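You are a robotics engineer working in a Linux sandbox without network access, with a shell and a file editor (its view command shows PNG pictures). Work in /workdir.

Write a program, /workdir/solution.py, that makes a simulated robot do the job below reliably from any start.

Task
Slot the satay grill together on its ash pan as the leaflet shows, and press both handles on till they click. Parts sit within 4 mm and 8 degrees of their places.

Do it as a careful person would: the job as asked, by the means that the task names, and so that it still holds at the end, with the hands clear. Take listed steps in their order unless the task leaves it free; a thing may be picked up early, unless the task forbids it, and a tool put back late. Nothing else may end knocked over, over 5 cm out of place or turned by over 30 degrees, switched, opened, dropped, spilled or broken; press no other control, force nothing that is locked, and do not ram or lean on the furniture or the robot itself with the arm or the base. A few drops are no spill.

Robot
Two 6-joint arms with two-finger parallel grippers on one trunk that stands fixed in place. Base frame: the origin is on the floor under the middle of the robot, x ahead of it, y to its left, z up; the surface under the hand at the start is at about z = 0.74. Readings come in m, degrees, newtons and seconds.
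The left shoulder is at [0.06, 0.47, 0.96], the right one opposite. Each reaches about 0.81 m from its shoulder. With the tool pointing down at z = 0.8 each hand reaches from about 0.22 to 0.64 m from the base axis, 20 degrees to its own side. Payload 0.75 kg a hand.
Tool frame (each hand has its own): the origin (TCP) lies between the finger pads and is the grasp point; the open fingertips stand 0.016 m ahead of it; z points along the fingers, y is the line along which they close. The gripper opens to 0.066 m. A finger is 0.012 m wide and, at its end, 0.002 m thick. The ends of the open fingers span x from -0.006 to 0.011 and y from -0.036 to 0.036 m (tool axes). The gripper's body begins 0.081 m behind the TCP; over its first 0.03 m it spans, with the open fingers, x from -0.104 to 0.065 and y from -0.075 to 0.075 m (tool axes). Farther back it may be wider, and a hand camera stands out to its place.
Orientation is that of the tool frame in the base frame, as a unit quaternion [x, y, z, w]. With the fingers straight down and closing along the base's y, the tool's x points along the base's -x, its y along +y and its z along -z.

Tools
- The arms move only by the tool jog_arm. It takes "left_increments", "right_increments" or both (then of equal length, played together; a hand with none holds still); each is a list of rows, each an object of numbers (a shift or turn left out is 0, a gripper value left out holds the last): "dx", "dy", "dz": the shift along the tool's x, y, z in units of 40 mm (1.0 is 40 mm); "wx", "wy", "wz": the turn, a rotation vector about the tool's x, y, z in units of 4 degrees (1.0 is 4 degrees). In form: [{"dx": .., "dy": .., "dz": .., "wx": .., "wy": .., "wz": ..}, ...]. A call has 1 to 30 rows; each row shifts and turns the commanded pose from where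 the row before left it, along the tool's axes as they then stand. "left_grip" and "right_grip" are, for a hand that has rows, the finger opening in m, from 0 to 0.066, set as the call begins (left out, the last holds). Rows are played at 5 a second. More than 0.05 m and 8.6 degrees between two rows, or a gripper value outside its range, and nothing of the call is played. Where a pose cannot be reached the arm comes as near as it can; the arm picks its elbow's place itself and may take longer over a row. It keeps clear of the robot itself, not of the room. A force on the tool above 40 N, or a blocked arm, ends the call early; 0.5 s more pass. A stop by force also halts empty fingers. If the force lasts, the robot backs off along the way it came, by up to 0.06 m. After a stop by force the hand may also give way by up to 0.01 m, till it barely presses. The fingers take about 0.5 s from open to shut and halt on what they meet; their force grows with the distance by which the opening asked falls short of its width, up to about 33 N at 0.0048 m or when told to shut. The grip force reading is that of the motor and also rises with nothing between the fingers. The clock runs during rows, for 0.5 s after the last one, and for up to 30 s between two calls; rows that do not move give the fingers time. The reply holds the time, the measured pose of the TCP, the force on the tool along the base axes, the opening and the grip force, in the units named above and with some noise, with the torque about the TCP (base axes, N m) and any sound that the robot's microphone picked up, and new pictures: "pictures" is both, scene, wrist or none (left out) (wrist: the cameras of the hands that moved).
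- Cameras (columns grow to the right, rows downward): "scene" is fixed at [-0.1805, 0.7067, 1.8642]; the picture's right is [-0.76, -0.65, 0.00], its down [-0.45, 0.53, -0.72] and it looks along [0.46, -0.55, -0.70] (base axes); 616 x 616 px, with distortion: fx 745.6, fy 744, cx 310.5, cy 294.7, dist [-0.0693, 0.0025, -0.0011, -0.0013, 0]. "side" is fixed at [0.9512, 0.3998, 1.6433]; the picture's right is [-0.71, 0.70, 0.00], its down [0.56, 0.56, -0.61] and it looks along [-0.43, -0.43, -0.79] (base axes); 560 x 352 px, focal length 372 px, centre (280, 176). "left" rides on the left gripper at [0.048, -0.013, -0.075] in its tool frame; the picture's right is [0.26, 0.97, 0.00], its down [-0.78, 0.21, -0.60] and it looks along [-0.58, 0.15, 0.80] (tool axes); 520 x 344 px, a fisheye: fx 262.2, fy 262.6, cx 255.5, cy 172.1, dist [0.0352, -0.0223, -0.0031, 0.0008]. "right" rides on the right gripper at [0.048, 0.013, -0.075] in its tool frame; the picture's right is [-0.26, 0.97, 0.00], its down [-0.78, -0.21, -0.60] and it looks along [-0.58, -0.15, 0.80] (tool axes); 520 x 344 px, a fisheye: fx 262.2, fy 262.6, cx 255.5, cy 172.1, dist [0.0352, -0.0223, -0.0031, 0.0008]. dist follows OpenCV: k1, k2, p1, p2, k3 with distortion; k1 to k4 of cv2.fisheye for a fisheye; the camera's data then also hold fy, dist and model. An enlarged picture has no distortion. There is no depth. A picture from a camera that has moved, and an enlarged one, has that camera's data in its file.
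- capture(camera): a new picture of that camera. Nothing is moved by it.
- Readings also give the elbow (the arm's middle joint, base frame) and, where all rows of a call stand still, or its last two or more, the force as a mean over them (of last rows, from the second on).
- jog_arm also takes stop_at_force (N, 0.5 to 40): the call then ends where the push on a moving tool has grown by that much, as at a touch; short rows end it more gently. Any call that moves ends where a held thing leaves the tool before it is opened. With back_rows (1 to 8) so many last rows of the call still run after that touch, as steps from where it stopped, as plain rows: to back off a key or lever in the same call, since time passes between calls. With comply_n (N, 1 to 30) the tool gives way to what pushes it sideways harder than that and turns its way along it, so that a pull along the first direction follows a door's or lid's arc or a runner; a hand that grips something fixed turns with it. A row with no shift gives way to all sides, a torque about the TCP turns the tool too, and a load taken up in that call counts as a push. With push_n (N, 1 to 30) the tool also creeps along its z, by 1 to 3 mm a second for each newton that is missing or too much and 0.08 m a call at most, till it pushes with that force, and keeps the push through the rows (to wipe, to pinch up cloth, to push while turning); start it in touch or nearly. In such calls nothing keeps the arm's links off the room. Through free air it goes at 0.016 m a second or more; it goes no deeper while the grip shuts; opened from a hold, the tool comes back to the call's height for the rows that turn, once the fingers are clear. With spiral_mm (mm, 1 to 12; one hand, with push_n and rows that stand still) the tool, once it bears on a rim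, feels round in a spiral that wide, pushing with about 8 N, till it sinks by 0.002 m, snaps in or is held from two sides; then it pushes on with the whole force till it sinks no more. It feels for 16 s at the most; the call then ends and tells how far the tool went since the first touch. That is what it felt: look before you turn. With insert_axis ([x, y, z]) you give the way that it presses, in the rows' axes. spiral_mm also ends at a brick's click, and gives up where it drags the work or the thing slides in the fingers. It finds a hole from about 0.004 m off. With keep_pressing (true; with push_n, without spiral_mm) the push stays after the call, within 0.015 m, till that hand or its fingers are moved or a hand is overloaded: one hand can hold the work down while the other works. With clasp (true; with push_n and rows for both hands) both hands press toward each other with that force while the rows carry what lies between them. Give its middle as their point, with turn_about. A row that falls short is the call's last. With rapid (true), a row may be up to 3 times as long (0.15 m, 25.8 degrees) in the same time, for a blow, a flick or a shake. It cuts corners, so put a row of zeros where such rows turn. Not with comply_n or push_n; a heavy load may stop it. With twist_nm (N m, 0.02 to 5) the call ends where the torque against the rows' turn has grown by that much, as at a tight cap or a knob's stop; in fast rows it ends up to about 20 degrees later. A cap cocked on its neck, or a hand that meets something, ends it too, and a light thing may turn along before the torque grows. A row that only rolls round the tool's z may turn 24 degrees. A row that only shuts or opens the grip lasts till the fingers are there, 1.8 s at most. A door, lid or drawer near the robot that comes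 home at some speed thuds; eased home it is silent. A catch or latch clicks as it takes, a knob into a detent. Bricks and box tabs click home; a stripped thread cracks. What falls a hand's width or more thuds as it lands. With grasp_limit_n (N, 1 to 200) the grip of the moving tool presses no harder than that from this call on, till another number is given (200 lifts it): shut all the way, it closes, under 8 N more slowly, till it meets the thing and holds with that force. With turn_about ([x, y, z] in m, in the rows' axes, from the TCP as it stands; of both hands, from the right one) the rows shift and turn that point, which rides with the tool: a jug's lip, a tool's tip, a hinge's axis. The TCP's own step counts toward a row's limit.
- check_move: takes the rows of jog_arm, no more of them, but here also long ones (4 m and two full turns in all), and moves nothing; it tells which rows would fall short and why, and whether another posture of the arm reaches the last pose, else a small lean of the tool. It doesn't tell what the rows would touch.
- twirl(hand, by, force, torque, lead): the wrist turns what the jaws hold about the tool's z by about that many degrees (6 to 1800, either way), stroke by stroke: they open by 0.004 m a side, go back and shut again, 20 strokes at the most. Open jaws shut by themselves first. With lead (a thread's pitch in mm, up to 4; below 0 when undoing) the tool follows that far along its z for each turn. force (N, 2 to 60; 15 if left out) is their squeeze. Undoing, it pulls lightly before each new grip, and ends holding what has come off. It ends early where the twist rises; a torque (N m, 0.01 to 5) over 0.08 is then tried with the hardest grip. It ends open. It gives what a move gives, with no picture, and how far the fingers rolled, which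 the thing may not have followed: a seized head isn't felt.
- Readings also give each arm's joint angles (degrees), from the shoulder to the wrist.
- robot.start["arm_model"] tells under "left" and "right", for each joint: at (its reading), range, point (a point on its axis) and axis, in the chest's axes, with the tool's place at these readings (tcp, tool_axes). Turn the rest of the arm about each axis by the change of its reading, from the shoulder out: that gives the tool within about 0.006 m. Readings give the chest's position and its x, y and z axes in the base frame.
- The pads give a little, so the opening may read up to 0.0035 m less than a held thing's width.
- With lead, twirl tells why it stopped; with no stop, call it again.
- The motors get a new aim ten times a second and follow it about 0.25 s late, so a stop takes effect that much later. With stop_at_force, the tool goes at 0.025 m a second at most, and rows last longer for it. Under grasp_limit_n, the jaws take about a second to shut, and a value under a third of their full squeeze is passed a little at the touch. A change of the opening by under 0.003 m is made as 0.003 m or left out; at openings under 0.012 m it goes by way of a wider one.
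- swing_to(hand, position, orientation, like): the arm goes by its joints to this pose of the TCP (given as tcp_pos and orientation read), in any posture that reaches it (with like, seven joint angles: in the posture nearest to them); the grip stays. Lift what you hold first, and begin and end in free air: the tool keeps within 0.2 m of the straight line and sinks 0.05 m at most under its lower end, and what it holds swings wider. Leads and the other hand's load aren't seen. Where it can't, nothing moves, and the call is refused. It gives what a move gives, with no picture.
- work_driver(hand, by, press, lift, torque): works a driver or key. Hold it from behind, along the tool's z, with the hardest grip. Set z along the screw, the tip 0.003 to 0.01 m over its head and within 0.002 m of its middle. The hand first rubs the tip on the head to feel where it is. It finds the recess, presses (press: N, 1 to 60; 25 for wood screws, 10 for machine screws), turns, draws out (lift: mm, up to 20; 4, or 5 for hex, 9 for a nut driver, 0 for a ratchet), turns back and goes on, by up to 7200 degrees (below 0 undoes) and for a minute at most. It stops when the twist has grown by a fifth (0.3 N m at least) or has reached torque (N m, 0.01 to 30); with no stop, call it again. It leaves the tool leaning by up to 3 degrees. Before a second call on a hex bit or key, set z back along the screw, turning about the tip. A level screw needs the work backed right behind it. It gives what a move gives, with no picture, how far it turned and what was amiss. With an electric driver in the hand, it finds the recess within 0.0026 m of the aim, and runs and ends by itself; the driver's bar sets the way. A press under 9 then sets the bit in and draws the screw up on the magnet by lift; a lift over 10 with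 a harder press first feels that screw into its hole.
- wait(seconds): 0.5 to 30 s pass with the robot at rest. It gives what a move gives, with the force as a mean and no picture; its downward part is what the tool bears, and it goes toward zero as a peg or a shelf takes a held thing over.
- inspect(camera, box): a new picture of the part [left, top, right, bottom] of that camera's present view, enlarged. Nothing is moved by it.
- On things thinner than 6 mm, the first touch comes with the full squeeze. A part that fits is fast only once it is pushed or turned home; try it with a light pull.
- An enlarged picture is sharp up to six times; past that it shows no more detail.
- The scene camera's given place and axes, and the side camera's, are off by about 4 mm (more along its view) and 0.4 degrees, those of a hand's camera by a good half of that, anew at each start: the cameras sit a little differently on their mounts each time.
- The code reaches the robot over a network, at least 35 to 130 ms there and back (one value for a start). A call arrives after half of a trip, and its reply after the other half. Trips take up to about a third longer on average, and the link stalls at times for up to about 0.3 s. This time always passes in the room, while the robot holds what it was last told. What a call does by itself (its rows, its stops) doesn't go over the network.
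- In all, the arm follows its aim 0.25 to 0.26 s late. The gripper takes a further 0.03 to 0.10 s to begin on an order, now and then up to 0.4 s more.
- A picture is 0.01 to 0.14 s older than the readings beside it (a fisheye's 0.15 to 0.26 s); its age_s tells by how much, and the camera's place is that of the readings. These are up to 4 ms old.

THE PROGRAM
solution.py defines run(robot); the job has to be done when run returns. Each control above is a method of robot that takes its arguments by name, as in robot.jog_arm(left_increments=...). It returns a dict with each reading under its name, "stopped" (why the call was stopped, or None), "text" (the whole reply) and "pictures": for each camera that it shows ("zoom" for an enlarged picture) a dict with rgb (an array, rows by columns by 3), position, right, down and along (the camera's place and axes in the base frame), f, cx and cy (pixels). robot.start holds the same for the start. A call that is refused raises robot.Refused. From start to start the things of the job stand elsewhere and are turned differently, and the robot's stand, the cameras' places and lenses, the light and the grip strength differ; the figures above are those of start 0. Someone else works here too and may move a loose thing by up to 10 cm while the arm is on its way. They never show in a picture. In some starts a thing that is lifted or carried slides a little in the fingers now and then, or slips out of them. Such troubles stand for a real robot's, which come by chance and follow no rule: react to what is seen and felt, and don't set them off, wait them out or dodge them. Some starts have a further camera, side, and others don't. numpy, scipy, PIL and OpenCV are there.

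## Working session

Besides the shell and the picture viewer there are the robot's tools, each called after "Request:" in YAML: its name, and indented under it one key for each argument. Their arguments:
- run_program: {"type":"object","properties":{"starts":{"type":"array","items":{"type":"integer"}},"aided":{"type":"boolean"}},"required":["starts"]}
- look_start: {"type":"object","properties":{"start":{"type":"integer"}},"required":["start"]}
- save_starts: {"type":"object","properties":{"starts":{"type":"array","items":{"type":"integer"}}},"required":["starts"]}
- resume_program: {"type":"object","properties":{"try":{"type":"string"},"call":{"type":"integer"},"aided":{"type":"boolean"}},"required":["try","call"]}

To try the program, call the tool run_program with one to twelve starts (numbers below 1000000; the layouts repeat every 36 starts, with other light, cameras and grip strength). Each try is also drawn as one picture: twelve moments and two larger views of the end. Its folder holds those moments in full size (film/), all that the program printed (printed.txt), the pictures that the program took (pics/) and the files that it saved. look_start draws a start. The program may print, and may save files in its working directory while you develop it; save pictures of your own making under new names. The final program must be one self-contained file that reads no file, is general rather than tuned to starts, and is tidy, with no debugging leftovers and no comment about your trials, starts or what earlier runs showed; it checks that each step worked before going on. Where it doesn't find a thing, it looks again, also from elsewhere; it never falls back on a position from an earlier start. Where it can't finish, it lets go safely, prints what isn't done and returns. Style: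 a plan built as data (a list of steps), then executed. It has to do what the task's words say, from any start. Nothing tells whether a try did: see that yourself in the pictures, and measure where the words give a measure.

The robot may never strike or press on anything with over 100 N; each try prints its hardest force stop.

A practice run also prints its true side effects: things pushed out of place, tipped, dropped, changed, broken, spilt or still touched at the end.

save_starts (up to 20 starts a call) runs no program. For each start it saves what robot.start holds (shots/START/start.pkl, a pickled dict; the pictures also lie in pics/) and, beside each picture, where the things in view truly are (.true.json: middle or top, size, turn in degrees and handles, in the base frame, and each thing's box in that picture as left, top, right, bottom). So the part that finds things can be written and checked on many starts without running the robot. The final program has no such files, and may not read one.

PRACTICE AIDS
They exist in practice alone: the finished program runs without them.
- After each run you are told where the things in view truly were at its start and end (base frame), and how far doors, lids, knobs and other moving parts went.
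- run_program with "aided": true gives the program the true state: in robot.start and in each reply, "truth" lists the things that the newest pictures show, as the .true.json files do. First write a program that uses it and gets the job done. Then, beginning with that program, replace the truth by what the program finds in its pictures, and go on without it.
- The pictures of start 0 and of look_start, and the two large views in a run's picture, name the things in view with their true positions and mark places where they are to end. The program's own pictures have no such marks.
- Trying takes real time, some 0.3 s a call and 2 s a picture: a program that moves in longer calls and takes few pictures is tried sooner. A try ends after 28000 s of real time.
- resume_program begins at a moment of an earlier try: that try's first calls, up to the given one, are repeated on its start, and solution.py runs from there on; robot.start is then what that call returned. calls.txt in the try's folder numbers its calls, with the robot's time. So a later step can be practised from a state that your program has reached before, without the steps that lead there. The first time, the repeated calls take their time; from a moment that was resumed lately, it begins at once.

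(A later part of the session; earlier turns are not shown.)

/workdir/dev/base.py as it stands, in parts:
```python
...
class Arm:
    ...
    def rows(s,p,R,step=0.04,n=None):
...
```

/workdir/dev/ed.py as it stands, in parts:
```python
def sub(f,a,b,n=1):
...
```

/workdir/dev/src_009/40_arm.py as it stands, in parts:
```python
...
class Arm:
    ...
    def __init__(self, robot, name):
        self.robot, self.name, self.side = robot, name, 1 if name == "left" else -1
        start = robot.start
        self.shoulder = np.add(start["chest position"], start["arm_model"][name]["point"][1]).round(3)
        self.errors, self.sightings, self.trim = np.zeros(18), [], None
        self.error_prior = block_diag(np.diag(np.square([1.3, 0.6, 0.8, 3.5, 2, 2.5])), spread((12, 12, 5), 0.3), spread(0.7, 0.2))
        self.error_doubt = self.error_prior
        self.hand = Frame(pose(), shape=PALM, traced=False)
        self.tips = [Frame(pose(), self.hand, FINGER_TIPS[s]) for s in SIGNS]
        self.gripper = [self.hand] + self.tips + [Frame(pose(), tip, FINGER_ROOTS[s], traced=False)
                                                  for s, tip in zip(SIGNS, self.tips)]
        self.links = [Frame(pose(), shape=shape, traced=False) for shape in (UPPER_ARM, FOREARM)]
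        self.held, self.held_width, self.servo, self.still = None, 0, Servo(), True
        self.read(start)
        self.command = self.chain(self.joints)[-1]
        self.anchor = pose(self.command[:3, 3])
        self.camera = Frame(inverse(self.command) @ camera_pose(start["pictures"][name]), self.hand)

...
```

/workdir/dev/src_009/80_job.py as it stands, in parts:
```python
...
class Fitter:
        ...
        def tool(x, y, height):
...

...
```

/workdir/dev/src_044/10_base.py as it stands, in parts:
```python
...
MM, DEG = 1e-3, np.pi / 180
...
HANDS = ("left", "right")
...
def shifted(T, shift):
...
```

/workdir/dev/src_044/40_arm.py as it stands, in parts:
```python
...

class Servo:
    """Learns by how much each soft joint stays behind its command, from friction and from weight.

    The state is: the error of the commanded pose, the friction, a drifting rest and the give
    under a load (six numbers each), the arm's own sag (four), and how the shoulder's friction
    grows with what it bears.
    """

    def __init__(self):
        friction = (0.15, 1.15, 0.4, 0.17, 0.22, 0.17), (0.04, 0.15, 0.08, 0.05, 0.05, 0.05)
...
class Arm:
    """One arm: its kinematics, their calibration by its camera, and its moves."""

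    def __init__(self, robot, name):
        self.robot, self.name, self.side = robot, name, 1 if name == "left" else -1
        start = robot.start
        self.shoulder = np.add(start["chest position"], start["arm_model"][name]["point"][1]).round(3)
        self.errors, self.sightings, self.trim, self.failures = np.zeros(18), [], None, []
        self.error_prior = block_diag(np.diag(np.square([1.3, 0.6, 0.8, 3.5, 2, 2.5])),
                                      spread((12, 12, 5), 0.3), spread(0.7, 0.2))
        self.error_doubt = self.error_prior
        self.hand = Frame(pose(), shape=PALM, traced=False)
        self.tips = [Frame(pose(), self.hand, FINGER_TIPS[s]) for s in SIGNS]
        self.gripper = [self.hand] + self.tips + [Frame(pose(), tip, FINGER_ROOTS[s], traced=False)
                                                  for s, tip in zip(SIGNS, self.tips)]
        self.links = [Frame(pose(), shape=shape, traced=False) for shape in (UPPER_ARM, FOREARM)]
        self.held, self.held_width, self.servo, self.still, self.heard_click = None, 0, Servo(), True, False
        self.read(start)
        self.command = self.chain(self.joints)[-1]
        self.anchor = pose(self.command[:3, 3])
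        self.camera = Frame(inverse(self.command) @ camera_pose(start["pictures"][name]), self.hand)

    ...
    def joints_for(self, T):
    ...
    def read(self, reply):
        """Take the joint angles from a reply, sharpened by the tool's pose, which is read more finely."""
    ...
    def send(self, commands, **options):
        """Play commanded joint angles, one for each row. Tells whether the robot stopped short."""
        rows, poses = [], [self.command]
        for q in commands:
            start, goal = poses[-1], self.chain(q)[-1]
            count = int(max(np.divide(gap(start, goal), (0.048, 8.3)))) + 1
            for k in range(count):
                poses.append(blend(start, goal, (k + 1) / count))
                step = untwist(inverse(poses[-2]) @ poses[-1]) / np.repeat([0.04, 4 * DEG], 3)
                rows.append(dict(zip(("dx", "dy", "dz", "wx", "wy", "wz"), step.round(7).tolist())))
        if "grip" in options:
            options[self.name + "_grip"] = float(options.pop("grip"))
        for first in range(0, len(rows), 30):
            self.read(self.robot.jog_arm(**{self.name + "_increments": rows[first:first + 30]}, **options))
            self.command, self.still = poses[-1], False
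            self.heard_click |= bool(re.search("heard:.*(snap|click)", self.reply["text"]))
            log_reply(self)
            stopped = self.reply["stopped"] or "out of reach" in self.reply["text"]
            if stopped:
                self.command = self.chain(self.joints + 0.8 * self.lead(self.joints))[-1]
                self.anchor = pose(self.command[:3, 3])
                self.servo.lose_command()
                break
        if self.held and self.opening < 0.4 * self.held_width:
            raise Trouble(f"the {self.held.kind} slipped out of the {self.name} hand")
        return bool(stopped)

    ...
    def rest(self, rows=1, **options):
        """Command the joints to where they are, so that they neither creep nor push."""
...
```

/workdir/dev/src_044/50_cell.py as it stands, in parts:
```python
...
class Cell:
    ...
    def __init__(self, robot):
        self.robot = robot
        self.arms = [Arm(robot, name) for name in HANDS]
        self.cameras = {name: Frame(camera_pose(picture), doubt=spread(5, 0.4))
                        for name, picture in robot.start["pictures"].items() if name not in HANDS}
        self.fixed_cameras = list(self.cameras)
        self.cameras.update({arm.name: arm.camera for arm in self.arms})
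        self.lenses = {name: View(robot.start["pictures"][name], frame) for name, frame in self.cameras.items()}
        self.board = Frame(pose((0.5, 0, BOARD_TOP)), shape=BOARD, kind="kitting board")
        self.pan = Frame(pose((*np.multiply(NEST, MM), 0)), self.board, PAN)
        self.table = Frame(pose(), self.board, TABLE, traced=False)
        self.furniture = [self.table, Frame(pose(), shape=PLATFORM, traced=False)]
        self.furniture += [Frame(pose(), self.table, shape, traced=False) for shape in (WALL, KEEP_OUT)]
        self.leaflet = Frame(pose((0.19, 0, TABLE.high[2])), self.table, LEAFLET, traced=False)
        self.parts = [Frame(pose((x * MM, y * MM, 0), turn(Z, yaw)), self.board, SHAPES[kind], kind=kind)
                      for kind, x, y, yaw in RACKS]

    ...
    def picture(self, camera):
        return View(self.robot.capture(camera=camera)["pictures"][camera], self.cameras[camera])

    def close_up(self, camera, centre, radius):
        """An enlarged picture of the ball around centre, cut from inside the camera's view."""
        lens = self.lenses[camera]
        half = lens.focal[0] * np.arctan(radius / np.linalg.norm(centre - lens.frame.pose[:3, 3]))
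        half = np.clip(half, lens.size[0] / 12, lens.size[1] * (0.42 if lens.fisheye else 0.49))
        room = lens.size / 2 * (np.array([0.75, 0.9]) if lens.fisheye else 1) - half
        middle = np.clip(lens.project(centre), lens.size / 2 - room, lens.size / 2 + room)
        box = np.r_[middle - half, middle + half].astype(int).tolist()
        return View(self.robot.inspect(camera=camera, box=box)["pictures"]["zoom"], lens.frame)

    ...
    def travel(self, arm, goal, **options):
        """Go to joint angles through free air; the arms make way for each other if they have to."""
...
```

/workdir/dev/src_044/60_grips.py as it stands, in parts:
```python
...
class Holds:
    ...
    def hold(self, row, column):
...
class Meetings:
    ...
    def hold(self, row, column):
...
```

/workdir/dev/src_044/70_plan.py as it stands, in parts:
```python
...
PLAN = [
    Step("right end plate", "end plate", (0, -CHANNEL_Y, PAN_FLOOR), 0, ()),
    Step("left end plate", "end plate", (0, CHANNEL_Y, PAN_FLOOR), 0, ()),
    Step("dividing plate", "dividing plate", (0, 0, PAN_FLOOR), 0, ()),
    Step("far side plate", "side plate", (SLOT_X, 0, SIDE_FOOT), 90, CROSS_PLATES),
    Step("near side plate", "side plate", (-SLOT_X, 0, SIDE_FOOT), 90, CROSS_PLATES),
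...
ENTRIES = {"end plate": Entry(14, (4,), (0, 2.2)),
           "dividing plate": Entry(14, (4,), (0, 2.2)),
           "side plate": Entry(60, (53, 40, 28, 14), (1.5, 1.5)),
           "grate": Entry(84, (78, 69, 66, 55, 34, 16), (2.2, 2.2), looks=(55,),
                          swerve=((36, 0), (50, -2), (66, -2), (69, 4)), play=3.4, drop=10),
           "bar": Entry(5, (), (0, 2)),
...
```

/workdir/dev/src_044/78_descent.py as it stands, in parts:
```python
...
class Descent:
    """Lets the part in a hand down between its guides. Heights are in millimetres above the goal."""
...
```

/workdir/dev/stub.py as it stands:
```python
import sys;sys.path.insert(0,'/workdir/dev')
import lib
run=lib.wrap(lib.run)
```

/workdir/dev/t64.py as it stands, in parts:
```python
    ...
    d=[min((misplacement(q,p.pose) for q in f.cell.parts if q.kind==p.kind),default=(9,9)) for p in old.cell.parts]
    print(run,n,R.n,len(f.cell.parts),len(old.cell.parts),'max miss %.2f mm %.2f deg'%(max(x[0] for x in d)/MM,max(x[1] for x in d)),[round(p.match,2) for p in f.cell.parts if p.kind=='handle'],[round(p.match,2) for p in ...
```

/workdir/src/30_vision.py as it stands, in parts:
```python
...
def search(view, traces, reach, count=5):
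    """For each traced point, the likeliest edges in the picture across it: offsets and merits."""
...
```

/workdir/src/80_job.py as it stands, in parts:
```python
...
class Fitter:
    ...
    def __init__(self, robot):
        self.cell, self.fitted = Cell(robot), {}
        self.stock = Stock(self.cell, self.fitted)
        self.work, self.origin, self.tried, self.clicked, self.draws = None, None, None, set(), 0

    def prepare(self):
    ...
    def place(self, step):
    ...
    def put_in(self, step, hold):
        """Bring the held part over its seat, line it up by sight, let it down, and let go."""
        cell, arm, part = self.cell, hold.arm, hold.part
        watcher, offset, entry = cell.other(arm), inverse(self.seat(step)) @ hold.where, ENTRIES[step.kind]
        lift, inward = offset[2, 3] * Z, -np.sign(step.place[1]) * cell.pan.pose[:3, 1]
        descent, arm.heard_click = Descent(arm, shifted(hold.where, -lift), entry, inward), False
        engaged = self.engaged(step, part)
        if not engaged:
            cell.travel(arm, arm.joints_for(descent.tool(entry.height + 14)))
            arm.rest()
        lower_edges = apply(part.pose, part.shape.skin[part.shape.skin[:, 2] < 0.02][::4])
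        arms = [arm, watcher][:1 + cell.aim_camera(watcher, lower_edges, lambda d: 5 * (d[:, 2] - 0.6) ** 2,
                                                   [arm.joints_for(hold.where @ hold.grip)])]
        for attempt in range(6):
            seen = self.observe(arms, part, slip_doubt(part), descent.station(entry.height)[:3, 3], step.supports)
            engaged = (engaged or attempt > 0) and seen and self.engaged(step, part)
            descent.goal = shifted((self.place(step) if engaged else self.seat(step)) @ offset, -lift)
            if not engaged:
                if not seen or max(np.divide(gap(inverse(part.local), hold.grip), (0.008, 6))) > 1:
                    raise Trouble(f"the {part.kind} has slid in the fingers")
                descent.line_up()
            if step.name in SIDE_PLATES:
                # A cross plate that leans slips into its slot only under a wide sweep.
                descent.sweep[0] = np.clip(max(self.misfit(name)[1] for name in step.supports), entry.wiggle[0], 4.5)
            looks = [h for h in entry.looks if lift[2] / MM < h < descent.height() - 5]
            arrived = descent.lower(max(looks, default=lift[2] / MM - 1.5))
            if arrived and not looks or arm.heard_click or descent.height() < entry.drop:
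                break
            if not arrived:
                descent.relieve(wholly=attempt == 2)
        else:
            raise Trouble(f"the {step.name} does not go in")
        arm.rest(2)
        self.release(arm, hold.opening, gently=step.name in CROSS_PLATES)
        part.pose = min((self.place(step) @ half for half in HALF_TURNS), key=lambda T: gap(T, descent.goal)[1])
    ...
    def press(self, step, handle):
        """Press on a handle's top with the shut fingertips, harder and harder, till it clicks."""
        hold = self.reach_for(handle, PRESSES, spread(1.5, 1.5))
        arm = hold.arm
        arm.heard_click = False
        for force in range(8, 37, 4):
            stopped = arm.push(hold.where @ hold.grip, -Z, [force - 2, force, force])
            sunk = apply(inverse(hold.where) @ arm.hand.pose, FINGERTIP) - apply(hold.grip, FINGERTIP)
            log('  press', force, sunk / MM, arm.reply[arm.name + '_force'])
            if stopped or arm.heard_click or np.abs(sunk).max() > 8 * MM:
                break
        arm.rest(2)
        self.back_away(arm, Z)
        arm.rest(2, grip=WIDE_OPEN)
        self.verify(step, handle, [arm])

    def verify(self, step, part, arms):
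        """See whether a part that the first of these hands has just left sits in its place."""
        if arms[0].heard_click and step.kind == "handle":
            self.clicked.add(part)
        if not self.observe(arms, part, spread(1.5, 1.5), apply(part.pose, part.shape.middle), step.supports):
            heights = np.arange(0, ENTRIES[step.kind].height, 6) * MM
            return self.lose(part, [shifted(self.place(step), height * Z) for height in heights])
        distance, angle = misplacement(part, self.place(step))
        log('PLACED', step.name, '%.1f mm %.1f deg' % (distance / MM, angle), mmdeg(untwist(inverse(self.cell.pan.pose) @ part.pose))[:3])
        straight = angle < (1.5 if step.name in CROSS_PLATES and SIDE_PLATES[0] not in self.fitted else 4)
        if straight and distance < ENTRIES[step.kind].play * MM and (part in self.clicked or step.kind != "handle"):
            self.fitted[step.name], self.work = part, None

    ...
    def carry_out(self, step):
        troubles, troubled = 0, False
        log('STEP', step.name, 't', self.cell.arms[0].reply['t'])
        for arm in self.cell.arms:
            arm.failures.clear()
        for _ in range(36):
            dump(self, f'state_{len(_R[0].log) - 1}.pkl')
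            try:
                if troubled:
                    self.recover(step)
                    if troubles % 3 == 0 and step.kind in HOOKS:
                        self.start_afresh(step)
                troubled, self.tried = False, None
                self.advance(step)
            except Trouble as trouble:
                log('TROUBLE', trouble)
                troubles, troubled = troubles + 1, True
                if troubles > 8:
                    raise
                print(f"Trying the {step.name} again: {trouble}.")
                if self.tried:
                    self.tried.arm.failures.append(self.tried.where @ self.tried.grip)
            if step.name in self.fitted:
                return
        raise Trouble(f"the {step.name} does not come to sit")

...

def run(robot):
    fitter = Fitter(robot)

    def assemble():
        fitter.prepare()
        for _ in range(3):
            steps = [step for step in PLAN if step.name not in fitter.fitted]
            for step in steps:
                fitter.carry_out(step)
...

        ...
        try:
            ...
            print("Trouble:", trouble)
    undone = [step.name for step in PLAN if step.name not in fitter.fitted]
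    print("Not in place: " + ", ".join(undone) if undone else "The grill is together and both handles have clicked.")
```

```bash
cd /workdir; grep -n "handle" runs/044_start122/printed.txt | cut -c1-170 | head -14; sed -i 's/^    print(run,n/    [print(w,mmdeg(untwist(p.pose))) for w,g in (("new",f),("old",old)) for p in g.cell.parts if p.kind=="handle"]\n    print(run,n/' dev/t64.py; python3 dev/t64.py 044_start122
```

```text
47:[57 170s]   hunt handle 0.88 [233] 109 0.97 [ 520.34 -389.    762.02]
52:[57 171s]   hunt handle 0.82 [92] 61 0.77 [ 674.92 -419.71  763.86]
322:[529 1385s] STEP right handle t 842.6
325:[535 1396s]   see handle 27 0.96 [-0.37  0.44  0.52 -0.12 -0.09  0.18] [(40, 0.82), (2, 1.0), (136, 0.84)] trim [-0.17  1.04  0.64]
328:[539 1402s] grasp right handle 21.1 [-0.34  1.2   0.32 -0.06 -0.11  0.1 ]
333:[548 1419s]   see handle 51 0.96 [ 0.34  0.21 -0.08  0.18 -0.32  0.15] [(173, 0.78), (215, 0.86), (160, 0.84), (201, 0.82)] trim [ 0.09 -0.56 -0.37] [-0.51 -0.46 -0.0
337:[556 1435s]   see handle 51 0.9 [-0.19  0.1  -0.21  0.27  0.04  0.02] [(137, 0.72), (200, 0.83), (155, 0.83), (194, 0.79)] trim [ 0.1  -0.28  0.22] [-0.4  -0.75  0.78
339:[565 1453s]   see handle 59 0.93 [-0.4  -0.19  1.05  0.3  -0.14  0.81] [(192, 0.78), (206, 0.83), (170, 0.84), (205, 0.79)] trim [ 0.05 -0.13  0.25] [-0.41 -1.11  1.3
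340:[565 1453s] PLACED right handle 1.2 mm 0.9 deg [  -0.39 -100.28   95.05]
342:[570 1459s]   see handle 35 0.95 [ 0.    0.13  0.09 -0.12  0.29 -0.44] [(150, 0.7), (165, 0.82), (200, 0.79)] trim [ 0.03 -0.05 -0.62]
347:[580 1474s]   see handle 37 0.9 [-0.06 -0.11 -1.24  0.02  0.    0.24] [(201, 0.79), (167, 0.82), (205, 0.8)] trim [-0.11 -0.26 -0.25]
348:[580 1474s] PLACED right handle 0.5 mm 0.7 deg [  -0.37 -100.36   93.88]
349:[580 1474s] STEP left handle t 880.2
352:[586 1483s]   see handle 38 0.7 [-1.46 -0.22 -0.6  -1.34  0.22 -0.06] [(12, 0.87), (28, 0.81), (76, 0.8)] trim [-0.53  0.16  1.48]
new [ 520.36 -389.    750.02    0.01    0.02  -63.96]
new [ 675.82 -420.65  750.83   -0.16   -0.05  -89.59]
old [ 520.34 -389.    750.02    0.01    0.02  -63.96]
old [ 672.95 -419.73  752.02    7.35    7.49   90.01]
044_start122 60 57 14 14 max miss 1.65 mm 9.38 deg [0.97, 0.88] [0.08, 0.67]
```

```bash
cd /workdir; sed -n 482,545p runs/022_start15/printed.txt | grep -v "glide\|travel" | cut -c1-200
```

```text
[821 1992s]   line [-0.01 -0.69  7.13 -0.29 -0.42 -0.23]
[822 1994s]   down 11 [ 0.57  1.75 16.97 -0.47 -0.43  0.32] [0.9, 0.4, 3.0]
[823 2008s]   down 11 [-0.19  1.39  9.3  -0.11 -0.07  0.25] [12.1, -15.3, 1.0]
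[824 2013s]   down 5 [-0.53  1.41  6.12 -0.37  0.05  0.3 ] [-1.4, 4.9, -0.3]
[829 2019s]   see handle 47 0.82 [-0.11  0.17 -0.47  0.46  0.14 -0.01] [(204, 0.76), (241, 0.69), (167, 0.57), (257, 0.69)] trim [ 0.54 -1.1   0.17] [ 1.53 -2.91  1.71]
[830 2028s]   down -2 [-0.97  0.72  3.47 -0.26 -0.01  0.09] [1.2, -1.4, 3.9]
[831 2042s]   down -2 [-0.3   0.48  0.75 -0.29 -0.14  0.1 ] [12.0, -15.2, 3.1]
[839 2052s]   see handle 51 0.87 [-0.03  1.26  0.78 -0.61  0.07 -0.96] [(214, 0.79), (246, 0.7), (179, 0.61), (271, 0.73)] trim [ 0.37 -0.17 -0.67] [ 1.55 -1.06  1.3 ]
[839 2052s] PLACED left handle 1.2 mm 1.1 deg [ -0.12 100.81  94.77]
[844 2059s]   see handle 24 0.69 [ 0.03  0.33  0.47  0.12  0.56 -0.33] [(171, 0.63), (185, 0.61), (272, 0.72)] trim [ 0.66  0.18 -1.47]
[864 2082s]   press 8 [-3.92  4.59 -2.24] [-4.3, 5.1, 3.3]
[865 2085s]   press 12 [-5.5   4.47 -3.37] [-4.0, 5.4, 8.4]
[866 2088s]   press 16 [-5.36  4.76 -3.46] [-2.2, 2.6, 14.0]
[867 2090s]   press 20 [-5.41  5.6  -3.54] [-4.8, 7.0, 16.2]
[868 2093s]   press 24 [-5.47  5.89 -3.66] [-5.6, 8.2, 20.2]
[869 2096s]   press 28 [-5.31  6.71 -3.84] [-4.1, 5.5, 25.5]
[870 2099s] REPLY ['stopped in row 3 (left hand): the force on the tool passed its limit at 40 N (the readings are from after the stop); the commanded pose is now the measured one'] [-5.6, 5.8, -0.3]
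[870 2099s]   press 32 [-5.3   7.4  -3.07] [-5.6, 5.8, -0.3]
[876 2109s]   see handle 29 0.77 [-0.35 -0.54 -0.57  0.36  0.12  0.87] [(190, 0.76), (168, 0.67), (258, 0.73)] trim [ 0.53 -0.29 -0.26]
[876 2109s] PLACED left handle 1.0 mm 0.9 deg [ -0.43 100.62  94.67]
[881 2118s]   see handle 35 0.74 [ 0.04 -0.05 -0.02 -0.25 -0.68  0.52] [(177, 0.8), (209, 0.64), (267, 0.72)] trim [ 0.55 -0.26  0.25]
[895 2136s]   press 8 [-5.75  3.42 -0.51] [-3.7, 4.6, 6.3]
[896 2139s]   press 12 [-5.69  3.23 -0.76] [-9.4, 11.8, 9.2]
[897 2142s]   press 16 [-5.57  3.05 -0.84] [-9.0, 10.9, 13.2]
[898 2144s]   press 20 [-5.37  2.8  -0.92] [-1.9, 3.0, 20.0]
[899 2147s]   press 24 [-5.37  3.03 -1.05] [2.8, -1.7, 26.1]
[900 2149s]   press 28 [-5.19  3.64 -1.08] [1.0, -0.7, 31.0]
[901 2152s]   press 32 [-5.09  4.79 -1.15] [5.7, -5.2, 37.7]
[902 2154s] REPLY ['stopped in row 2 (left hand): the force on the tool passed its limit at 40 N (the readings are from after the stop); the commanded pose is now the measured one'] [0.0, -0.3, 1.7]
[902 2154s]   press 36 [-5.14  4.99 -0.5 ] [0.0, -0.3, 1.7]
[908 2164s]   see handle 33 0.89 [ 0.23 -0.85 -0.08  0.81 -0.24  0.4 ] [(162, 0.8), (195, 0.66), (251, 0.73)] trim [ 0.5  -0.48 -0.43]
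[908 2164s] PLACED left handle 0.6 mm 0.7 deg [ -0.18 100.02  94.57]
[913 2168s]   see handle 38 0.71 [0.08 0.13 0.22 0.36 0.22 0.13] [(135, 0.78), (204, 0.63), (267, 0.71)] trim [ 0.82 -0.56 -0.19]
[918 2175s]   press 8 [-1.15 -0.64 -1.01] [1.3, -2.2, 12.2]
[919 2177s] REPLY ['heard: snap'] [0.6, -1.0, 14.8]
[919 2177s]   press 12 [-0.07  0.42 -1.81] [0.6, -1.0, 14.8]
[925 2184s]   see handle 28 0.82 [-0.41  0.03 -1.42 -0.53 -0.29 -0.27] [(163, 0.8), (212, 0.65), (250, 0.73)] trim [ 0.16 -0.45 -0.1 ]
[925 2184s] PLACED left handle 0.8 mm 0.5 deg [ -0.4  100.19  93.37]
[925 2184s] aim left 2.0939370716789787 1 [-0.1   0.    0.19]
[926 2187s] aim right 2.4591757456584316 18 [-0.15  0.    0.15]
[934 2198s] AUDIT right end plate 28 0.72 0.6 mm 0.3 deg
[934 2198s] AUDIT left end plate 30 0.67 1.1 mm 0.1 deg
[934 2198s] AUDIT dividing plate 34 0.43 0.9 mm 0.4 deg
[934 2198s] AUDIT far side plate 58 0.77 1.3 mm 0.3 deg
[934 2198s] AUDIT near side plate 102 0.85 1.1 mm 0.2 deg
[934 2198s] AUDIT right grate 29 0.56 1.9 mm 0.4 deg
```

```bash
cd /workdir; python3 - <<'E'
import sys;sys.path.insert(0,'dev')
from ed import *
sub('40','''class Servo:
''','''class Link:
    """Passes calls on to the robot, and notes when its microphone picks up a click."""

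    def __init__(self, robot):
        self.robot, self.heard_click = robot, False

    def call(self, control, **arguments):
        reply = getattr(self.robot, control)(**arguments)
        self.heard_click |= bool(re.search("heard:.*(snap|click)", reply["text"]))
        return reply


class Servo:
''')
sub('40','''    def __init__(self, robot, name):
        self.robot, self.name, self.side = robot, name, 1 if name == "left" else -1
        start = robot.start
''','''    def __init__(self, remote, name):
        self.remote, self.name, self.side = remote, name, 1 if name == "left" else -1
        start = remote.robot.start
''')
sub('40','class Link:','class Remote:')
sub('40','self.still, self.heard_click = None, 0, Servo(), True, False','self.still = None, 0, Servo(), True')
sub('40','''self.read(self.robot.jog_arm(**{self.name + "_increments": rows[first:first + 30]}, **options))''','''self.read(self.remote.call("jog_arm", **{self.name + "_increments": rows[first:first + 30]}, **options))''')
sub('40','''            self.heard_click |= bool(re.search("heard:.*(snap|click)", self.reply["text"]))
''','')
sub('50','''        self.robot = robot
        self.arms = [Arm(robot, name) for name in HANDS]''','''        self.remote = Remote(robot)
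        self.arms = [Arm(self.remote, name) for name in HANDS]''')
sub('50','self.robot.capture(camera=camera)','self.remote.call("capture", camera=camera)')
sub('50','self.robot.inspect(camera=camera, box=box)','self.remote.call("inspect", camera=camera, box=box)')
sub('80','''        self.work, self.origin, self.tried, self.clicked, self.draws = None, None, None, set(), 0
''','''        self.work, self.origin, self.tried = None, None, None
        self.clicked, self.presses, self.draws = set(), 0, 0
''')
sub('80','descent, arm.heard_click = Descent(arm, shifted(hold.where, -lift), entry, inward), False','descent = Descent(arm, shifted(hold.where, -lift), entry, inward)')
sub('80','''            cell.travel(arm, arm.joints_for(descent.tool(entry.height + 14)))
            arm.rest()
''','''            cell.travel(arm, arm.joints_for(descent.tool(entry.height + 14)))
            arm.rest()
            cell.remote.heard_click = False
''')
sub('80','if arrived and not looks or arm.heard_click or','if arrived and not looks or cell.remote.heard_click or')
sub('80','''        arm.heard_click = False
''','''        self.presses += 1
''')
sub('80','if stopped or arm.heard_click or','if stopped or self.cell.remote.heard_click or')
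sub('80','''        """See whether a part that the first of these hands has just left sits in its place."""
        if arms[0].heard_click and step.kind == "handle":''','''        """See whether a part that the first of these hands has just left sits in its place.

        A handle that stays silent however often it is pressed is left as it is, and reported in the end.
        """
        if self.cell.remote.heard_click and step.kind == "handle":''')
sub('80','''        if straight and distance < ENTRIES[step.kind].play * MM and (part in self.clicked or step.kind != "handle"):
''','''        pressed = step.kind != "handle" or part in self.clicked or self.presses > 5
        if straight and pressed and distance < ENTRIES[step.kind].play * MM:
''')
sub('80','''        troubles, troubled = 0, False
''','''        troubles, troubled = 0, False
        self.presses, self.cell.remote.heard_click = 0, False
''')
sub('80','''    undone = [step.name for step in PLAN if step.name not in fitter.fitted]
    print("Not in place: " + ", ".join(undone) if undone else "The grill is together and both handles have clicked.")''','''    print("\\n".join(fitter.shortfalls()) or "The grill is together and both handles have clicked.")''')
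sub('80','''

def run(robot):''','''
    def shortfalls(self):
        for step in PLAN:
            if step.name not in self.fitted:
                yield f"Not done: the {step.name} is not in place."
            elif step.kind == "handle" and self.fitted[step.name] not in self.clicked:
                yield f"Not done: the {step.name} is on its tab, but was not heard to click."


def run(robot):''')
E
tail -c 600 src/80_job.py; cat >> dev/devrun.py <<'E'
    if not hasattr(c,'remote'):
        c.remote=Remote(c.robot);f.presses=0
        for a in c.arms: a.remote=c.remote
E
python3 dev/build.py; python3 dev/chk.py
```

```text
f step.name not in fitter.fitted]
            for step in steps:
                fitter.carry_out(step)
            if steps:
                fitter.audit()

    # Whatever stops one stage, the later ones still leave the hands empty and clear.
    for stage in (assemble, fitter.put_back, fitter.let_go, fitter.cell.withdraw):
        try:
            stage()
        except Exception as trouble:
            log('FAILED', __import__('traceback').format_exc())
            print("Trouble:", trouble)
    print("\n".join(fitter.shortfalls()) or "The grill is together and both handles have clicked.")
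2497 lines
unused {'_', '__init__'}
undefined set()
attrs never read set()
confirm unused {'column', 'row'} undefined set()
long 0 120
```

```bash
cd /workdir; cp solution.py dev/solution_046.py; rm -rf dev/src_046; cp -r src dev/src_046; python3 dev/t64.py 044_start183 | tail -1; cp dev/stub.py solution.py
```

```text
044_start183 57 57 14 14 max miss 0.13 mm 0.06 deg [0.95, 0.96] [0.95, 0.96]
```

Request:
run_program:
  starts: [7069,9094,11038,11029,11022,11043,11031,11019,11048,11036]

```text
start 7069: the program ran to its end; ended at 1140 s after 708 calls; force stops 0; side effects: none; picture: runs/046_start7069/film.png
truly, at the start (base frame, m): end plate middle [0.44, 0.18, 0.802], turned -90.0 degrees; end plate middle [0.44, 0.32, 0.802], turned -90.0 degrees; dividing plate middle [0.44, 0.25, 0.781], turned -90.0 degrees; side plate middle [0.622, 0.265, 0.784], turned -90.0 degrees; side plate middle [0.562, 0.265, 0.784], turned -90.0 degrees; charcoal grate middle [0.626, -0.262, 0.773], turned 18.0 degrees; charcoal grate middle [0.608, -0.422, 0.773], turned -78.0 degrees; grill bar middle [0.335, -0.447, 0.75], turned -18.0 degrees; grill bar middle [0.41, -0.357, 0.754], turned -92.0 degrees; grill bar middle [0.444, -0.269, 0.754], turned -90.0 degrees; grill bar middle [0.328, -0.257, 0.744], turned -175.0 degrees; grill bar middle [0.36, -0.146, 0.754], turned 74.0 degrees; wooden handle middle [0.485, -0.48, 0.751], turned -154.0 degrees; wooden handle middle [0.414, -0.41, 0.762], turned 0.0 degrees; grill kitting board middle [0.51, -0.025, 0.753], turned -90.0 degrees; ash pan middle [0.525, -0.025, 0.76], turned -90.0 degrees
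truly, at the end (base frame, m): end plate middle [0.525, -0.125, 0.808], turned 90.0 degrees; end plate middle [0.525, 0.075, 0.808], turned 90.0 degrees; dividing plate middle [0.525, -0.025, 0.787], turned -90.0 degrees; side plate middle [0.478, -0.025, 0.806], turned -90.0 degrees; side plate middle [0.572, -0.025, 0.806], turned -90.0 degrees; charcoal grate middle [0.525, 0.024, 0.779], turned 90.0 degrees; charcoal grate middle [0.524, -0.076, 0.779], turned -90.0 degrees; grill bar middle [0.524, 0.046, 0.839], turned -90.0 degrees; grill bar middle [0.526, -0.061, 0.839], turned 90.0 degrees; grill bar middle [0.525, 0.01, 0.839], turned -90.0 degrees; grill bar middle [0.526, -0.097, 0.839], turned -90.0 degrees; grill bar middle [0.525, -0.025, 0.839], turned 90.0 degrees; wooden handle middle [0.525, 0.075, 0.856], turned -90.0 degrees; wooden handle middle [0.525, -0.125, 0.856], turned 89.0 degrees

start 9094: the program ran to its end; ended at 1175 s after 737 calls; force stops 0; side effects: none; picture: runs/046_start9094/film.png
truly, at the start (base frame, m): end plate middle [0.49, 0.13, 0.802], turned -90.0 degrees; end plate middle [0.49, 0.27, 0.802], turned -90.0 degrees; dividing plate middle [0.49, 0.2, 0.781], turned -90.0 degrees; side plate middle [0.672, 0.215, 0.784], turned -90.0 degrees; side plate middle [0.612, 0.215, 0.784], turned -90.0 degrees; charcoal grate middle [0.648, -0.29, 0.773], turned -90.0 degrees; charcoal grate middle [0.669, -0.467, 0.773], turned -37.0 degrees; grill bar middle [0.494, -0.243, 0.754], turned -90.0 degrees; grill bar middle [0.425, -0.5, 0.754], turned -170.0 degrees; grill bar middle [0.507, -0.318, 0.754], turned 73.0 degrees; grill bar middle [0.519, -0.478, 0.754], turned -109.0 degrees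; grill bar middle [0.494, -0.395, 0.754], turned -90.0 degrees; wooden handle middle [0.403, -0.284, 0.762], turned 8.0 degrees; wooden handle middle [0.616, -0.37, 0.762], turned 73.0 degrees; grill kitting board middle [0.56, -0.075, 0.753], turned -90.0 degrees; ash pan middle [0.575, -0.075, 0.76], turned -90.0 degrees
truly, at the end (base frame, m): end plate middle [0.531, 0.024, 0.808], turned -86.0 degrees; end plate middle [0.546, -0.175, 0.808], turned 94.0 degrees; dividing plate middle [0.539, -0.075, 0.787], turned 94.0 degrees; side plate middle [0.491, -0.079, 0.806], turned -86.0 degrees; side plate middle [0.585, -0.072, 0.806], turned -86.0 degrees; charcoal grate middle [0.534, -0.025, 0.779], turned 94.0 degrees; charcoal grate middle [0.541, -0.127, 0.779], turned 95.0 degrees; grill bar middle [0.544, -0.147, 0.839], turned -85.0 degrees; grill bar middle [0.535, -0.04, 0.839], turned -86.0 degrees; grill bar middle [0.534, -0.003, 0.839], turned 94.0 degrees; grill bar middle [0.542, -0.111, 0.839], turned 94.0 degrees; grill bar middle [0.539, -0.075, 0.839], turned 94.0 degrees; wooden handle middle [0.546, -0.176, 0.856], turned -86.0 degrees; wooden handle middle [0.531, 0.025, 0.856], turned 95.0 degrees

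start 11038: the program ran to its end; ended at 1042 s after 703 calls; force stops 0; side effects: none; picture: runs/046_start11038/film.png
truly, at the start (base frame, m): end plate middle [0.49, 0.13, 0.802], turned -90.0 degrees; end plate middle [0.49, 0.27, 0.802], turned -90.0 degrees; dividing plate middle [0.49, 0.2, 0.781], turned -90.0 degrees; side plate middle [0.672, 0.215, 0.784], turned -90.0 degrees; side plate middle [0.612, 0.215, 0.784], turned -90.0 degrees; charcoal grate middle [0.648, -0.29, 0.773], turned -90.0 degrees; charcoal grate middle [0.669, -0.467, 0.773], turned -37.0 degrees; grill bar middle [0.494, -0.243, 0.754], turned -90.0 degrees; grill bar middle [0.425, -0.5, 0.754], turned -170.0 degrees; grill bar middle [0.507, -0.318, 0.754], turned 73.0 degrees; grill bar middle [0.519, -0.478, 0.754], turned -109.0 degrees; grill bar middle [0.494, -0.395, 0.754], turned -90.0 degrees; wooden handle middle [0.403, -0.284, 0.762], turned 8.0 degrees; wooden handle middle [0.616, -0.37, 0.762], turned 73.0 degrees; ash pan middle [0.575, -0.075, 0.76], turned -90.0 degrees; grill kitting board middle [0.56, -0.075, 0.753], turned -90.0 degrees
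truly, at the end (base frame, m): end plate middle [0.53, 0.026, 0.808], turned -86.0 degrees; end plate middle [0.547, -0.174, 0.808], turned 94.0 degrees; dividing plate middle [0.539, -0.074, 0.787], turned 94.0 degrees; side plate middle [0.492, -0.077, 0.806], turned -85.0 degrees; side plate middle [0.586, -0.07, 0.806], turned -85.0 degrees; charcoal grate middle [0.534, -0.024, 0.779], turned 96.0 degrees; charcoal grate middle [0.542, -0.125, 0.779], turned -86.0 degrees; grill bar middle [0.544, -0.146, 0.839], turned -85.0 degrees; grill bar middle [0.534, -0.002, 0.839], turned -85.0 degrees; grill bar middle [0.538, -0.037, 0.839], turned -85.0 degrees; grill bar middle [0.542, -0.11, 0.839], turned 95.0 degrees; grill bar middle [0.54, -0.073, 0.839], turned 94.0 degrees; wooden handle middle [0.547, -0.174, 0.856], turned 94.0 degrees; wooden handle middle [0.53, 0.026, 0.856], turned 94.0 degrees

start 11029: the program ran to its end; ended at 1049 s after 660 calls; force stops 0; side effects: none; picture: runs/046_start11029/film.png
truly, at the start (base frame, m): end plate middle [0.44, 0.18, 0.802], turned -90.0 degrees; end plate middle [0.44, 0.32, 0.802], turned -90.0 degrees; dividing plate middle [0.44, 0.25, 0.781], turned -90.0 degrees; side plate middle [0.622, 0.265, 0.784], turned -90.0 degrees; side plate middle [0.562, 0.265, 0.784], turned -90.0 degrees; charcoal grate middle [0.626, -0.262, 0.773], turned 18.0 degrees; charcoal grate middle [0.608, -0.422, 0.773], turned -78.0 degrees; grill bar middle [0.335, -0.447, 0.75], turned -18.0 degrees; grill bar middle [0.41, -0.357, 0.754], turned -92.0 degrees; grill bar middle [0.444, -0.269, 0.754], turned -90.0 degrees; grill bar middle [0.328, -0.257, 0.744], turned -175.0 degrees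; grill bar middle [0.36, -0.146, 0.754], turned 74.0 degrees; wooden handle middle [0.485, -0.48, 0.751], turned -154.0 degrees; wooden handle middle [0.414, -0.41, 0.762], turned 0.0 degrees; grill kitting board middle [0.51, -0.025, 0.753], turned -90.0 degrees; ash pan middle [0.525, -0.025, 0.76], turned -90.0 degrees
truly, at the end (base frame, m): end plate middle [0.525, -0.125, 0.808], turned 90.0 degrees; end plate middle [0.526, 0.075, 0.808], turned 90.0 degrees; dividing plate middle [0.526, -0.025, 0.787], turned -90.0 degrees; side plate middle [0.478, -0.025, 0.806], turned -90.0 degrees; side plate middle [0.572, -0.025, 0.806], turned -90.0 degrees; charcoal grate middle [0.526, 0.024, 0.779], turned 90.0 degrees; charcoal grate middle [0.524, -0.076, 0.779], turned -90.0 degrees; grill bar middle [0.525, 0.047, 0.839], turned -90.0 degrees; grill bar middle [0.526, -0.061, 0.839], turned 91.0 degrees; grill bar middle [0.525, -0.025, 0.839], turned -90.0 degrees; grill bar middle [0.526, -0.097, 0.839], turned -90.0 degrees; grill bar middle [0.526, 0.011, 0.839], turned 90.0 degrees; wooden handle middle [0.526, 0.075, 0.856], turned -91.0 degrees; wooden handle middle [0.525, -0.125, 0.856], turned -90.0 degrees; green work t-shirt middle [0.693, 0.542, 0.784], its own corners (two of the hem, then the upper outer ends) [[0.787, 0.55, 0.743], [0.683, 0.524, 0.742], [0.774, 0.671, 0.752], [0.762, 0.483, 0.741]], the middle of its top edge [0.583, 0.574, 0.745], 12% lying open

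start 11022: the program ran to its end; ended at 1351 s after 806 calls; force stops 0; side effects: none; picture: runs/046_start11022/film.png
truly, at the start (base frame, m): end plate middle [0.49, 0.18, 0.802], turned -90.0 degrees; end plate middle [0.49, 0.32, 0.802], turned -90.0 degrees; dividing plate middle [0.49, 0.25, 0.781], turned -90.0 degrees; side plate middle [0.672, 0.265, 0.784], turned -90.0 degrees; side plate middle [0.612, 0.265, 0.784], turned -90.0 degrees; charcoal grate middle [0.648, -0.24, 0.773], turned -90.0 degrees; charcoal grate middle [0.721, -0.434, 0.769], turned -119.0 degrees; grill bar middle [0.528, -0.258, 0.754], turned -95.0 degrees; grill bar middle [0.494, -0.231, 0.754], turned -90.0 degrees; grill bar middle [0.381, -0.257, 0.744], turned -8.0 degrees; grill bar middle [0.494, -0.307, 0.754], turned -90.0 degrees; grill bar middle [0.494, -0.345, 0.754], turned -90.0 degrees; wooden handle middle [0.524, -0.468, 0.759], turned -147.0 degrees; wooden handle middle [0.603, -0.368, 0.762], turned 164.0 degrees; grill kitting board middle [0.56, -0.025, 0.753], turned -90.0 degrees; ash pan middle [0.575, -0.025, 0.76], turned -90.0 degrees
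truly, at the end (base frame, m): end plate middle [0.532, 0.073, 0.808], turned -85.0 degrees; end plate middle [0.549, -0.127, 0.808], turned -85.0 degrees; dividing plate middle [0.541, -0.027, 0.787], turned 95.0 degrees; side plate middle [0.494, -0.031, 0.806], turned -85.0 degrees; side plate middle [0.588, -0.024, 0.806], turned -85.0 degrees; charcoal grate middle [0.545, -0.076, 0.779], turned -85.0 degrees; charcoal grate middle [0.537, 0.021, 0.779], turned -85.0 degrees; grill bar middle [0.535, 0.044, 0.839], turned -85.0 degrees; grill bar middle [0.543, -0.064, 0.839], turned -86.0 degrees; grill bar middle [0.547, -0.099, 0.839], turned -51.0 degrees; grill bar middle [0.538, 0.008, 0.839], turned -85.0 degrees; grill bar middle [0.541, -0.028, 0.839], turned 94.0 degrees; wooden handle middle [0.532, 0.073, 0.856], turned -86.0 degrees; wooden handle middle [0.549, -0.127, 0.856], turned 95.0 degrees

start 11043: the program ran to its end; ended at 1208 s after 755 calls; force stops 0; side effects: none; picture: runs/046_start11043/film.png
truly, at the start (base frame, m): end plate middle [0.49, 0.18, 0.802], turned -90.0 degrees; end plate middle [0.49, 0.32, 0.802], turned -90.0 degrees; dividing plate middle [0.49, 0.25, 0.781], turned -90.0 degrees; side plate middle [0.672, 0.265, 0.784], turned -90.0 degrees; side plate middle [0.612, 0.265, 0.784], turned -90.0 degrees; charcoal grate middle [0.648, -0.24, 0.773], turned -90.0 degrees; charcoal grate middle [0.529, -0.232, 0.773], turned -14.0 degrees; grill bar middle [0.716, -0.307, 0.754], turned -177.0 degrees; grill bar middle [0.421, -0.147, 0.754], turned -97.0 degrees; grill bar middle [0.405, -0.292, 0.754], turned 8.0 degrees; grill bar middle [0.494, -0.307, 0.754], turned -90.0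 degrees; grill bar middle [0.604, -0.344, 0.754], turned -96.0 degrees; wooden handle middle [0.598, -0.464, 0.76], turned -149.0 degrees; wooden handle middle [0.469, -0.377, 0.762], turned 112.0 degrees; grill kitting board middle [0.56, -0.025, 0.753], turned -90.0 degrees; ash pan middle [0.575, -0.025, 0.76], turned -90.0 degrees
truly, at the end (base frame, m): end plate middle [0.532, 0.074, 0.808], turned -86.0 degrees; end plate middle [0.548, -0.125, 0.808], turned 94.0 degrees; dividing plate middle [0.54, -0.025, 0.787], turned 94.0 degrees; side plate middle [0.493, -0.029, 0.806], turned -86.0 degrees; side plate middle [0.587, -0.022, 0.806], turned -86.0 degrees; charcoal grate middle [0.534, 0.025, 0.779], turned -86.0 degrees; charcoal grate middle [0.542, -0.075, 0.779], turned -86.0 degrees; grill bar middle [0.546, -0.097, 0.839], turned 94.0 degrees; grill bar middle [0.541, -0.025, 0.839], turned -86.0 degrees; grill bar middle [0.535, 0.046, 0.839], turned -86.0 degrees; grill bar middle [0.536, 0.011, 0.839], turned -86.0 degrees; grill bar middle [0.543, -0.061, 0.839], turned -86.0 degrees; wooden handle middle [0.532, 0.074, 0.856], turned -85.0 degrees; wooden handle middle [0.548, -0.125, 0.856], turned -86.0 degrees

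start 11031: the program ran to its end; ended at 999 s after 621 calls; force stops 0; side effects: none; picture: runs/046_start11031/film.png
truly, at the start (base frame, m): end plate middle [0.39, 0.18, 0.802], turned -90.0 degrees; end plate middle [0.39, 0.32, 0.802], turned -90.0 degrees; dividing plate middle [0.39, 0.25, 0.781], turned -90.0 degrees; side plate middle [0.572, 0.265, 0.784], turned -90.0 degrees; side plate middle [0.512, 0.265, 0.784], turned -90.0 degrees; charcoal grate middle [0.532, -0.286, 0.773], turned -87.0 degrees; charcoal grate middle [0.635, -0.417, 0.771], turned -5.0 degrees; grill bar middle [0.302, -0.192, 0.754], turned -8.0 degrees; grill bar middle [0.416, -0.461, 0.753], turned -18.0 degrees; grill bar middle [0.406, -0.268, 0.754], turned 28.0 degrees; grill bar middle [0.291, -0.34, 0.744], turned 178.0 degrees; grill bar middle [0.394, -0.345, 0.754], turned -90.0 degrees; wooden handle middle [0.366, -0.18, 0.762], turned -98.0 degrees; wooden handle middle [0.517, -0.389, 0.762], turned 60.0 degrees; ash pan middle [0.475, -0.025, 0.76], turned -90.0 degrees; grill kitting board middle [0.46, -0.025, 0.753], turned -90.0 degrees
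truly, at the end (base frame, m): end plate middle [0.475, 0.075, 0.808], turned 90.0 degrees; end plate middle [0.475, -0.125, 0.808], turned -90.0 degrees; dividing plate middle [0.475, -0.025, 0.787], turned -90.0 degrees; side plate middle [0.522, -0.025, 0.806], turned -90.0 degrees; side plate middle [0.428, -0.025, 0.806], turned 90.0 degrees; charcoal grate middle [0.477, -0.075, 0.779], turned -90.0 degrees; charcoal grate middle [0.476, 0.024, 0.779], turned 90.0 degrees; grill bar middle [0.475, -0.061, 0.839], turned -90.0 degrees; grill bar middle [0.475, 0.047, 0.839], turned 90.0 degrees; grill bar middle [0.476, -0.025, 0.839], turned -90.0 degrees; grill bar middle [0.477, -0.097, 0.839], turned 157.0 degrees; grill bar middle [0.476, 0.011, 0.839], turned 90.0 degrees; wooden handle middle [0.475, -0.125, 0.856], turned 90.0 degrees; wooden handle middle [0.475, 0.075, 0.856], turned -89.0 degrees; green work t-shirt middle [0.643, 0.542, 0.784], its own corners (two of the hem, then the upper outer ends) [[0.737, 0.55, 0.743], [0.633, 0.524, 0.742], [0.724, 0.671, 0.752], [0.712, 0.483, 0.741]], the middle of its top edge [0.533, 0.574, 0.745], 12% lying open

start 11019: the program ran to its end; ended at 1371 s after 840 calls; force stops 0; side effects: none; picture: runs/046_start11019/film.png
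truly, at the start (base frame, m): end plate middle [0.49, 0.18, 0.802], turned -90.0 degrees; end plate middle [0.49, 0.32, 0.802], turned -90.0 degrees; dividing plate middle [0.49, 0.25, 0.781], turned -90.0 degrees; side plate middle [0.672, 0.265, 0.784], turned -90.0 degrees; side plate middle [0.612, 0.265, 0.784], turned -90.0 degrees; charcoal grate middle [0.614, -0.24, 0.773], turned -113.0 degrees; charcoal grate middle [0.686, -0.397, 0.773], turned -73.0 degrees; grill bar middle [0.456, -0.19, 0.754], turned 36.0 degrees; grill bar middle [0.719, -0.201, 0.754], turned -3.0 degrees; grill bar middle [0.476, -0.28, 0.754], turned -88.0 degrees; grill bar middle [0.447, -0.305, 0.754], turned 89.0 degrees; grill bar middle [0.494, -0.345, 0.754], turned -90.0 degrees; wooden handle middle [0.56, -0.423, 0.762], turned 111.0 degrees; wooden handle middle [0.458, -0.469, 0.759], turned -30.0 degrees; grill kitting board middle [0.56, -0.025, 0.753], turned -90.0 degrees; ash pan middle [0.575, -0.025, 0.76], turned -90.0 degrees
truly, at the end (base frame, m): end plate middle [0.534, 0.075, 0.808], turned -86.0 degrees; end plate middle [0.549, -0.125, 0.808], turned -86.0 degrees; dividing plate middle [0.542, -0.025, 0.787], turned 94.0 degrees; side plate middle [0.495, -0.029, 0.806], turned -85.0 degrees; side plate middle [0.589, -0.021, 0.806], turned -86.0 degrees; charcoal grate middle [0.545, -0.075, 0.779], turned -86.0 degrees; charcoal grate middle [0.537, 0.024, 0.779], turned -86.0 degrees; grill bar middle [0.54, 0.011, 0.839], turned -85.0 degrees; grill bar middle [0.549, -0.097, 0.839], turned -85.0 degrees; grill bar middle [0.536, 0.047, 0.839], turned -85.0 degrees; grill bar middle [0.545, -0.061, 0.839], turned -86.0 degrees; grill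 bar middle [0.542, -0.025, 0.839], turned 94.0 degrees; wooden handle middle [0.549, -0.125, 0.856], turned 95.0 degrees; wooden handle middle [0.534, 0.075, 0.856], turned 95.0 degrees

start 11048: the program ran to its end; ended at 1266 s after 801 calls; force stops 0; side effects: none; picture: runs/046_start11048/film.png
truly, at the start (base frame, m): end plate middle [0.49, 0.18, 0.802], turned -90.0 degrees; end plate middle [0.49, 0.32, 0.802], turned -90.0 degrees; dividing plate middle [0.49, 0.25, 0.781], turned -90.0 degrees; side plate middle [0.672, 0.265, 0.784], turned -90.0 degrees; side plate middle [0.612, 0.265, 0.784], turned -90.0 degrees; charcoal grate middle [0.656, -0.249, 0.773], turned -1.0 degrees; charcoal grate middle [0.708, -0.426, 0.769], turned 170.0 degrees; grill bar middle [0.406, -0.188, 0.754], turned 7.0 degrees; grill bar middle [0.494, -0.231, 0.754], turned -90.0 degrees; grill bar middle [0.494, -0.269, 0.754], turned -90.0 degrees; grill bar middle [0.408, -0.358, 0.754], turned -177.0 degrees; grill bar middle [0.494, -0.345, 0.754], turned -90.0 degrees; wooden handle middle [0.409, -0.453, 0.762], turned -103.0 degrees; wooden handle middle [0.55, -0.39, 0.762], turned -126.0 degrees; grill kitting board middle [0.56, -0.025, 0.753], turned -90.0 degrees; ash pan middle [0.575, -0.025, 0.76], turned -90.0 degrees
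truly, at the end (base frame, m): end plate middle [0.53, 0.073, 0.808], turned -85.0 degrees; end plate middle [0.546, -0.126, 0.808], turned -85.0 degrees; dividing plate middle [0.538, -0.026, 0.787], turned 95.0 degrees; side plate middle [0.491, -0.03, 0.806], turned -85.0 degrees; side plate middle [0.585, -0.022, 0.806], turned -85.0 degrees; charcoal grate middle [0.541, -0.076, 0.779], turned -85.0 degrees; charcoal grate middle [0.532, 0.024, 0.779], turned -85.0 degrees; grill bar middle [0.532, 0.046, 0.839], turned -85.0 degrees; grill bar middle [0.544, -0.098, 0.839], turned -85.0 degrees; grill bar middle [0.539, -0.026, 0.839], turned -85.0 degrees; grill bar middle [0.535, 0.009, 0.839], turned -85.0 degrees; grill bar middle [0.541, -0.062, 0.839], turned 95.0 degrees; wooden handle middle [0.53, 0.073, 0.856], turned -85.0 degrees; wooden handle middle [0.546, -0.126, 0.856], turned 94.0 degrees

start 11036: the program ran to its end; ended at 1055 s after 690 calls; force stops 0; side effects: none; picture: runs/046_start11036/film.png
truly, at the start (base frame, m): end plate middle [0.44, 0.18, 0.802], turned -90.0 degrees; end plate middle [0.44, 0.32, 0.802], turned -90.0 degrees; dividing plate middle [0.44, 0.25, 0.781], turned -90.0 degrees; side plate middle [0.622, 0.265, 0.784], turned -90.0 degrees; side plate middle [0.562, 0.265, 0.784], turned -90.0 degrees; charcoal grate middle [0.621, -0.24, 0.773], turned 99.0 degrees; charcoal grate middle [0.653, -0.37, 0.773], turned 9.0 degrees; grill bar middle [0.349, -0.163, 0.754], turned -42.0 degrees; grill bar middle [0.498, -0.214, 0.754], turned 52.0 degrees; grill bar middle [0.446, -0.463, 0.753], turned 1.0 degrees; grill bar middle [0.444, -0.307, 0.754], turned -90.0 degrees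; grill bar middle [0.371, -0.376, 0.754], turned -128.0 degrees; wooden handle middle [0.335, -0.467, 0.758], turned 156.0 degrees; wooden handle middle [0.63, -0.486, 0.751], turned -57.0 degrees; grill kitting board middle [0.51, -0.025, 0.753], turned -90.0 degrees; ash pan middle [0.525, -0.025, 0.76], turned -90.0 degrees
truly, at the end (base frame, m): end plate middle [0.525, 0.075, 0.808], turned -90.0 degrees; end plate middle [0.526, -0.125, 0.808], turned -90.0 degrees; dividing plate middle [0.526, -0.025, 0.787], turned 90.0 degrees; side plate middle [0.478, -0.025, 0.806], turned -90.0 degrees; side plate middle [0.573, -0.025, 0.806], turned -90.0 degrees; charcoal grate middle [0.525, 0.025, 0.779], turned 90.0 degrees; charcoal grate middle [0.527, -0.074, 0.779], turned 90.0 degrees; grill bar middle [0.526, -0.061, 0.839], turned 90.0 degrees; grill bar middle [0.525, -0.097, 0.839], turned -90.0 degrees; grill bar middle [0.526, 0.047, 0.839], turned -90.0 degrees; grill bar middle [0.526, -0.025, 0.839], turned 90.0 degrees; grill bar middle [0.526, 0.011, 0.839], turned -90.0 degrees; wooden handle middle [0.526, -0.125, 0.856], turned -90.0 degrees; wooden handle middle [0.525, 0.075, 0.856], turned 90.0 degrees
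```

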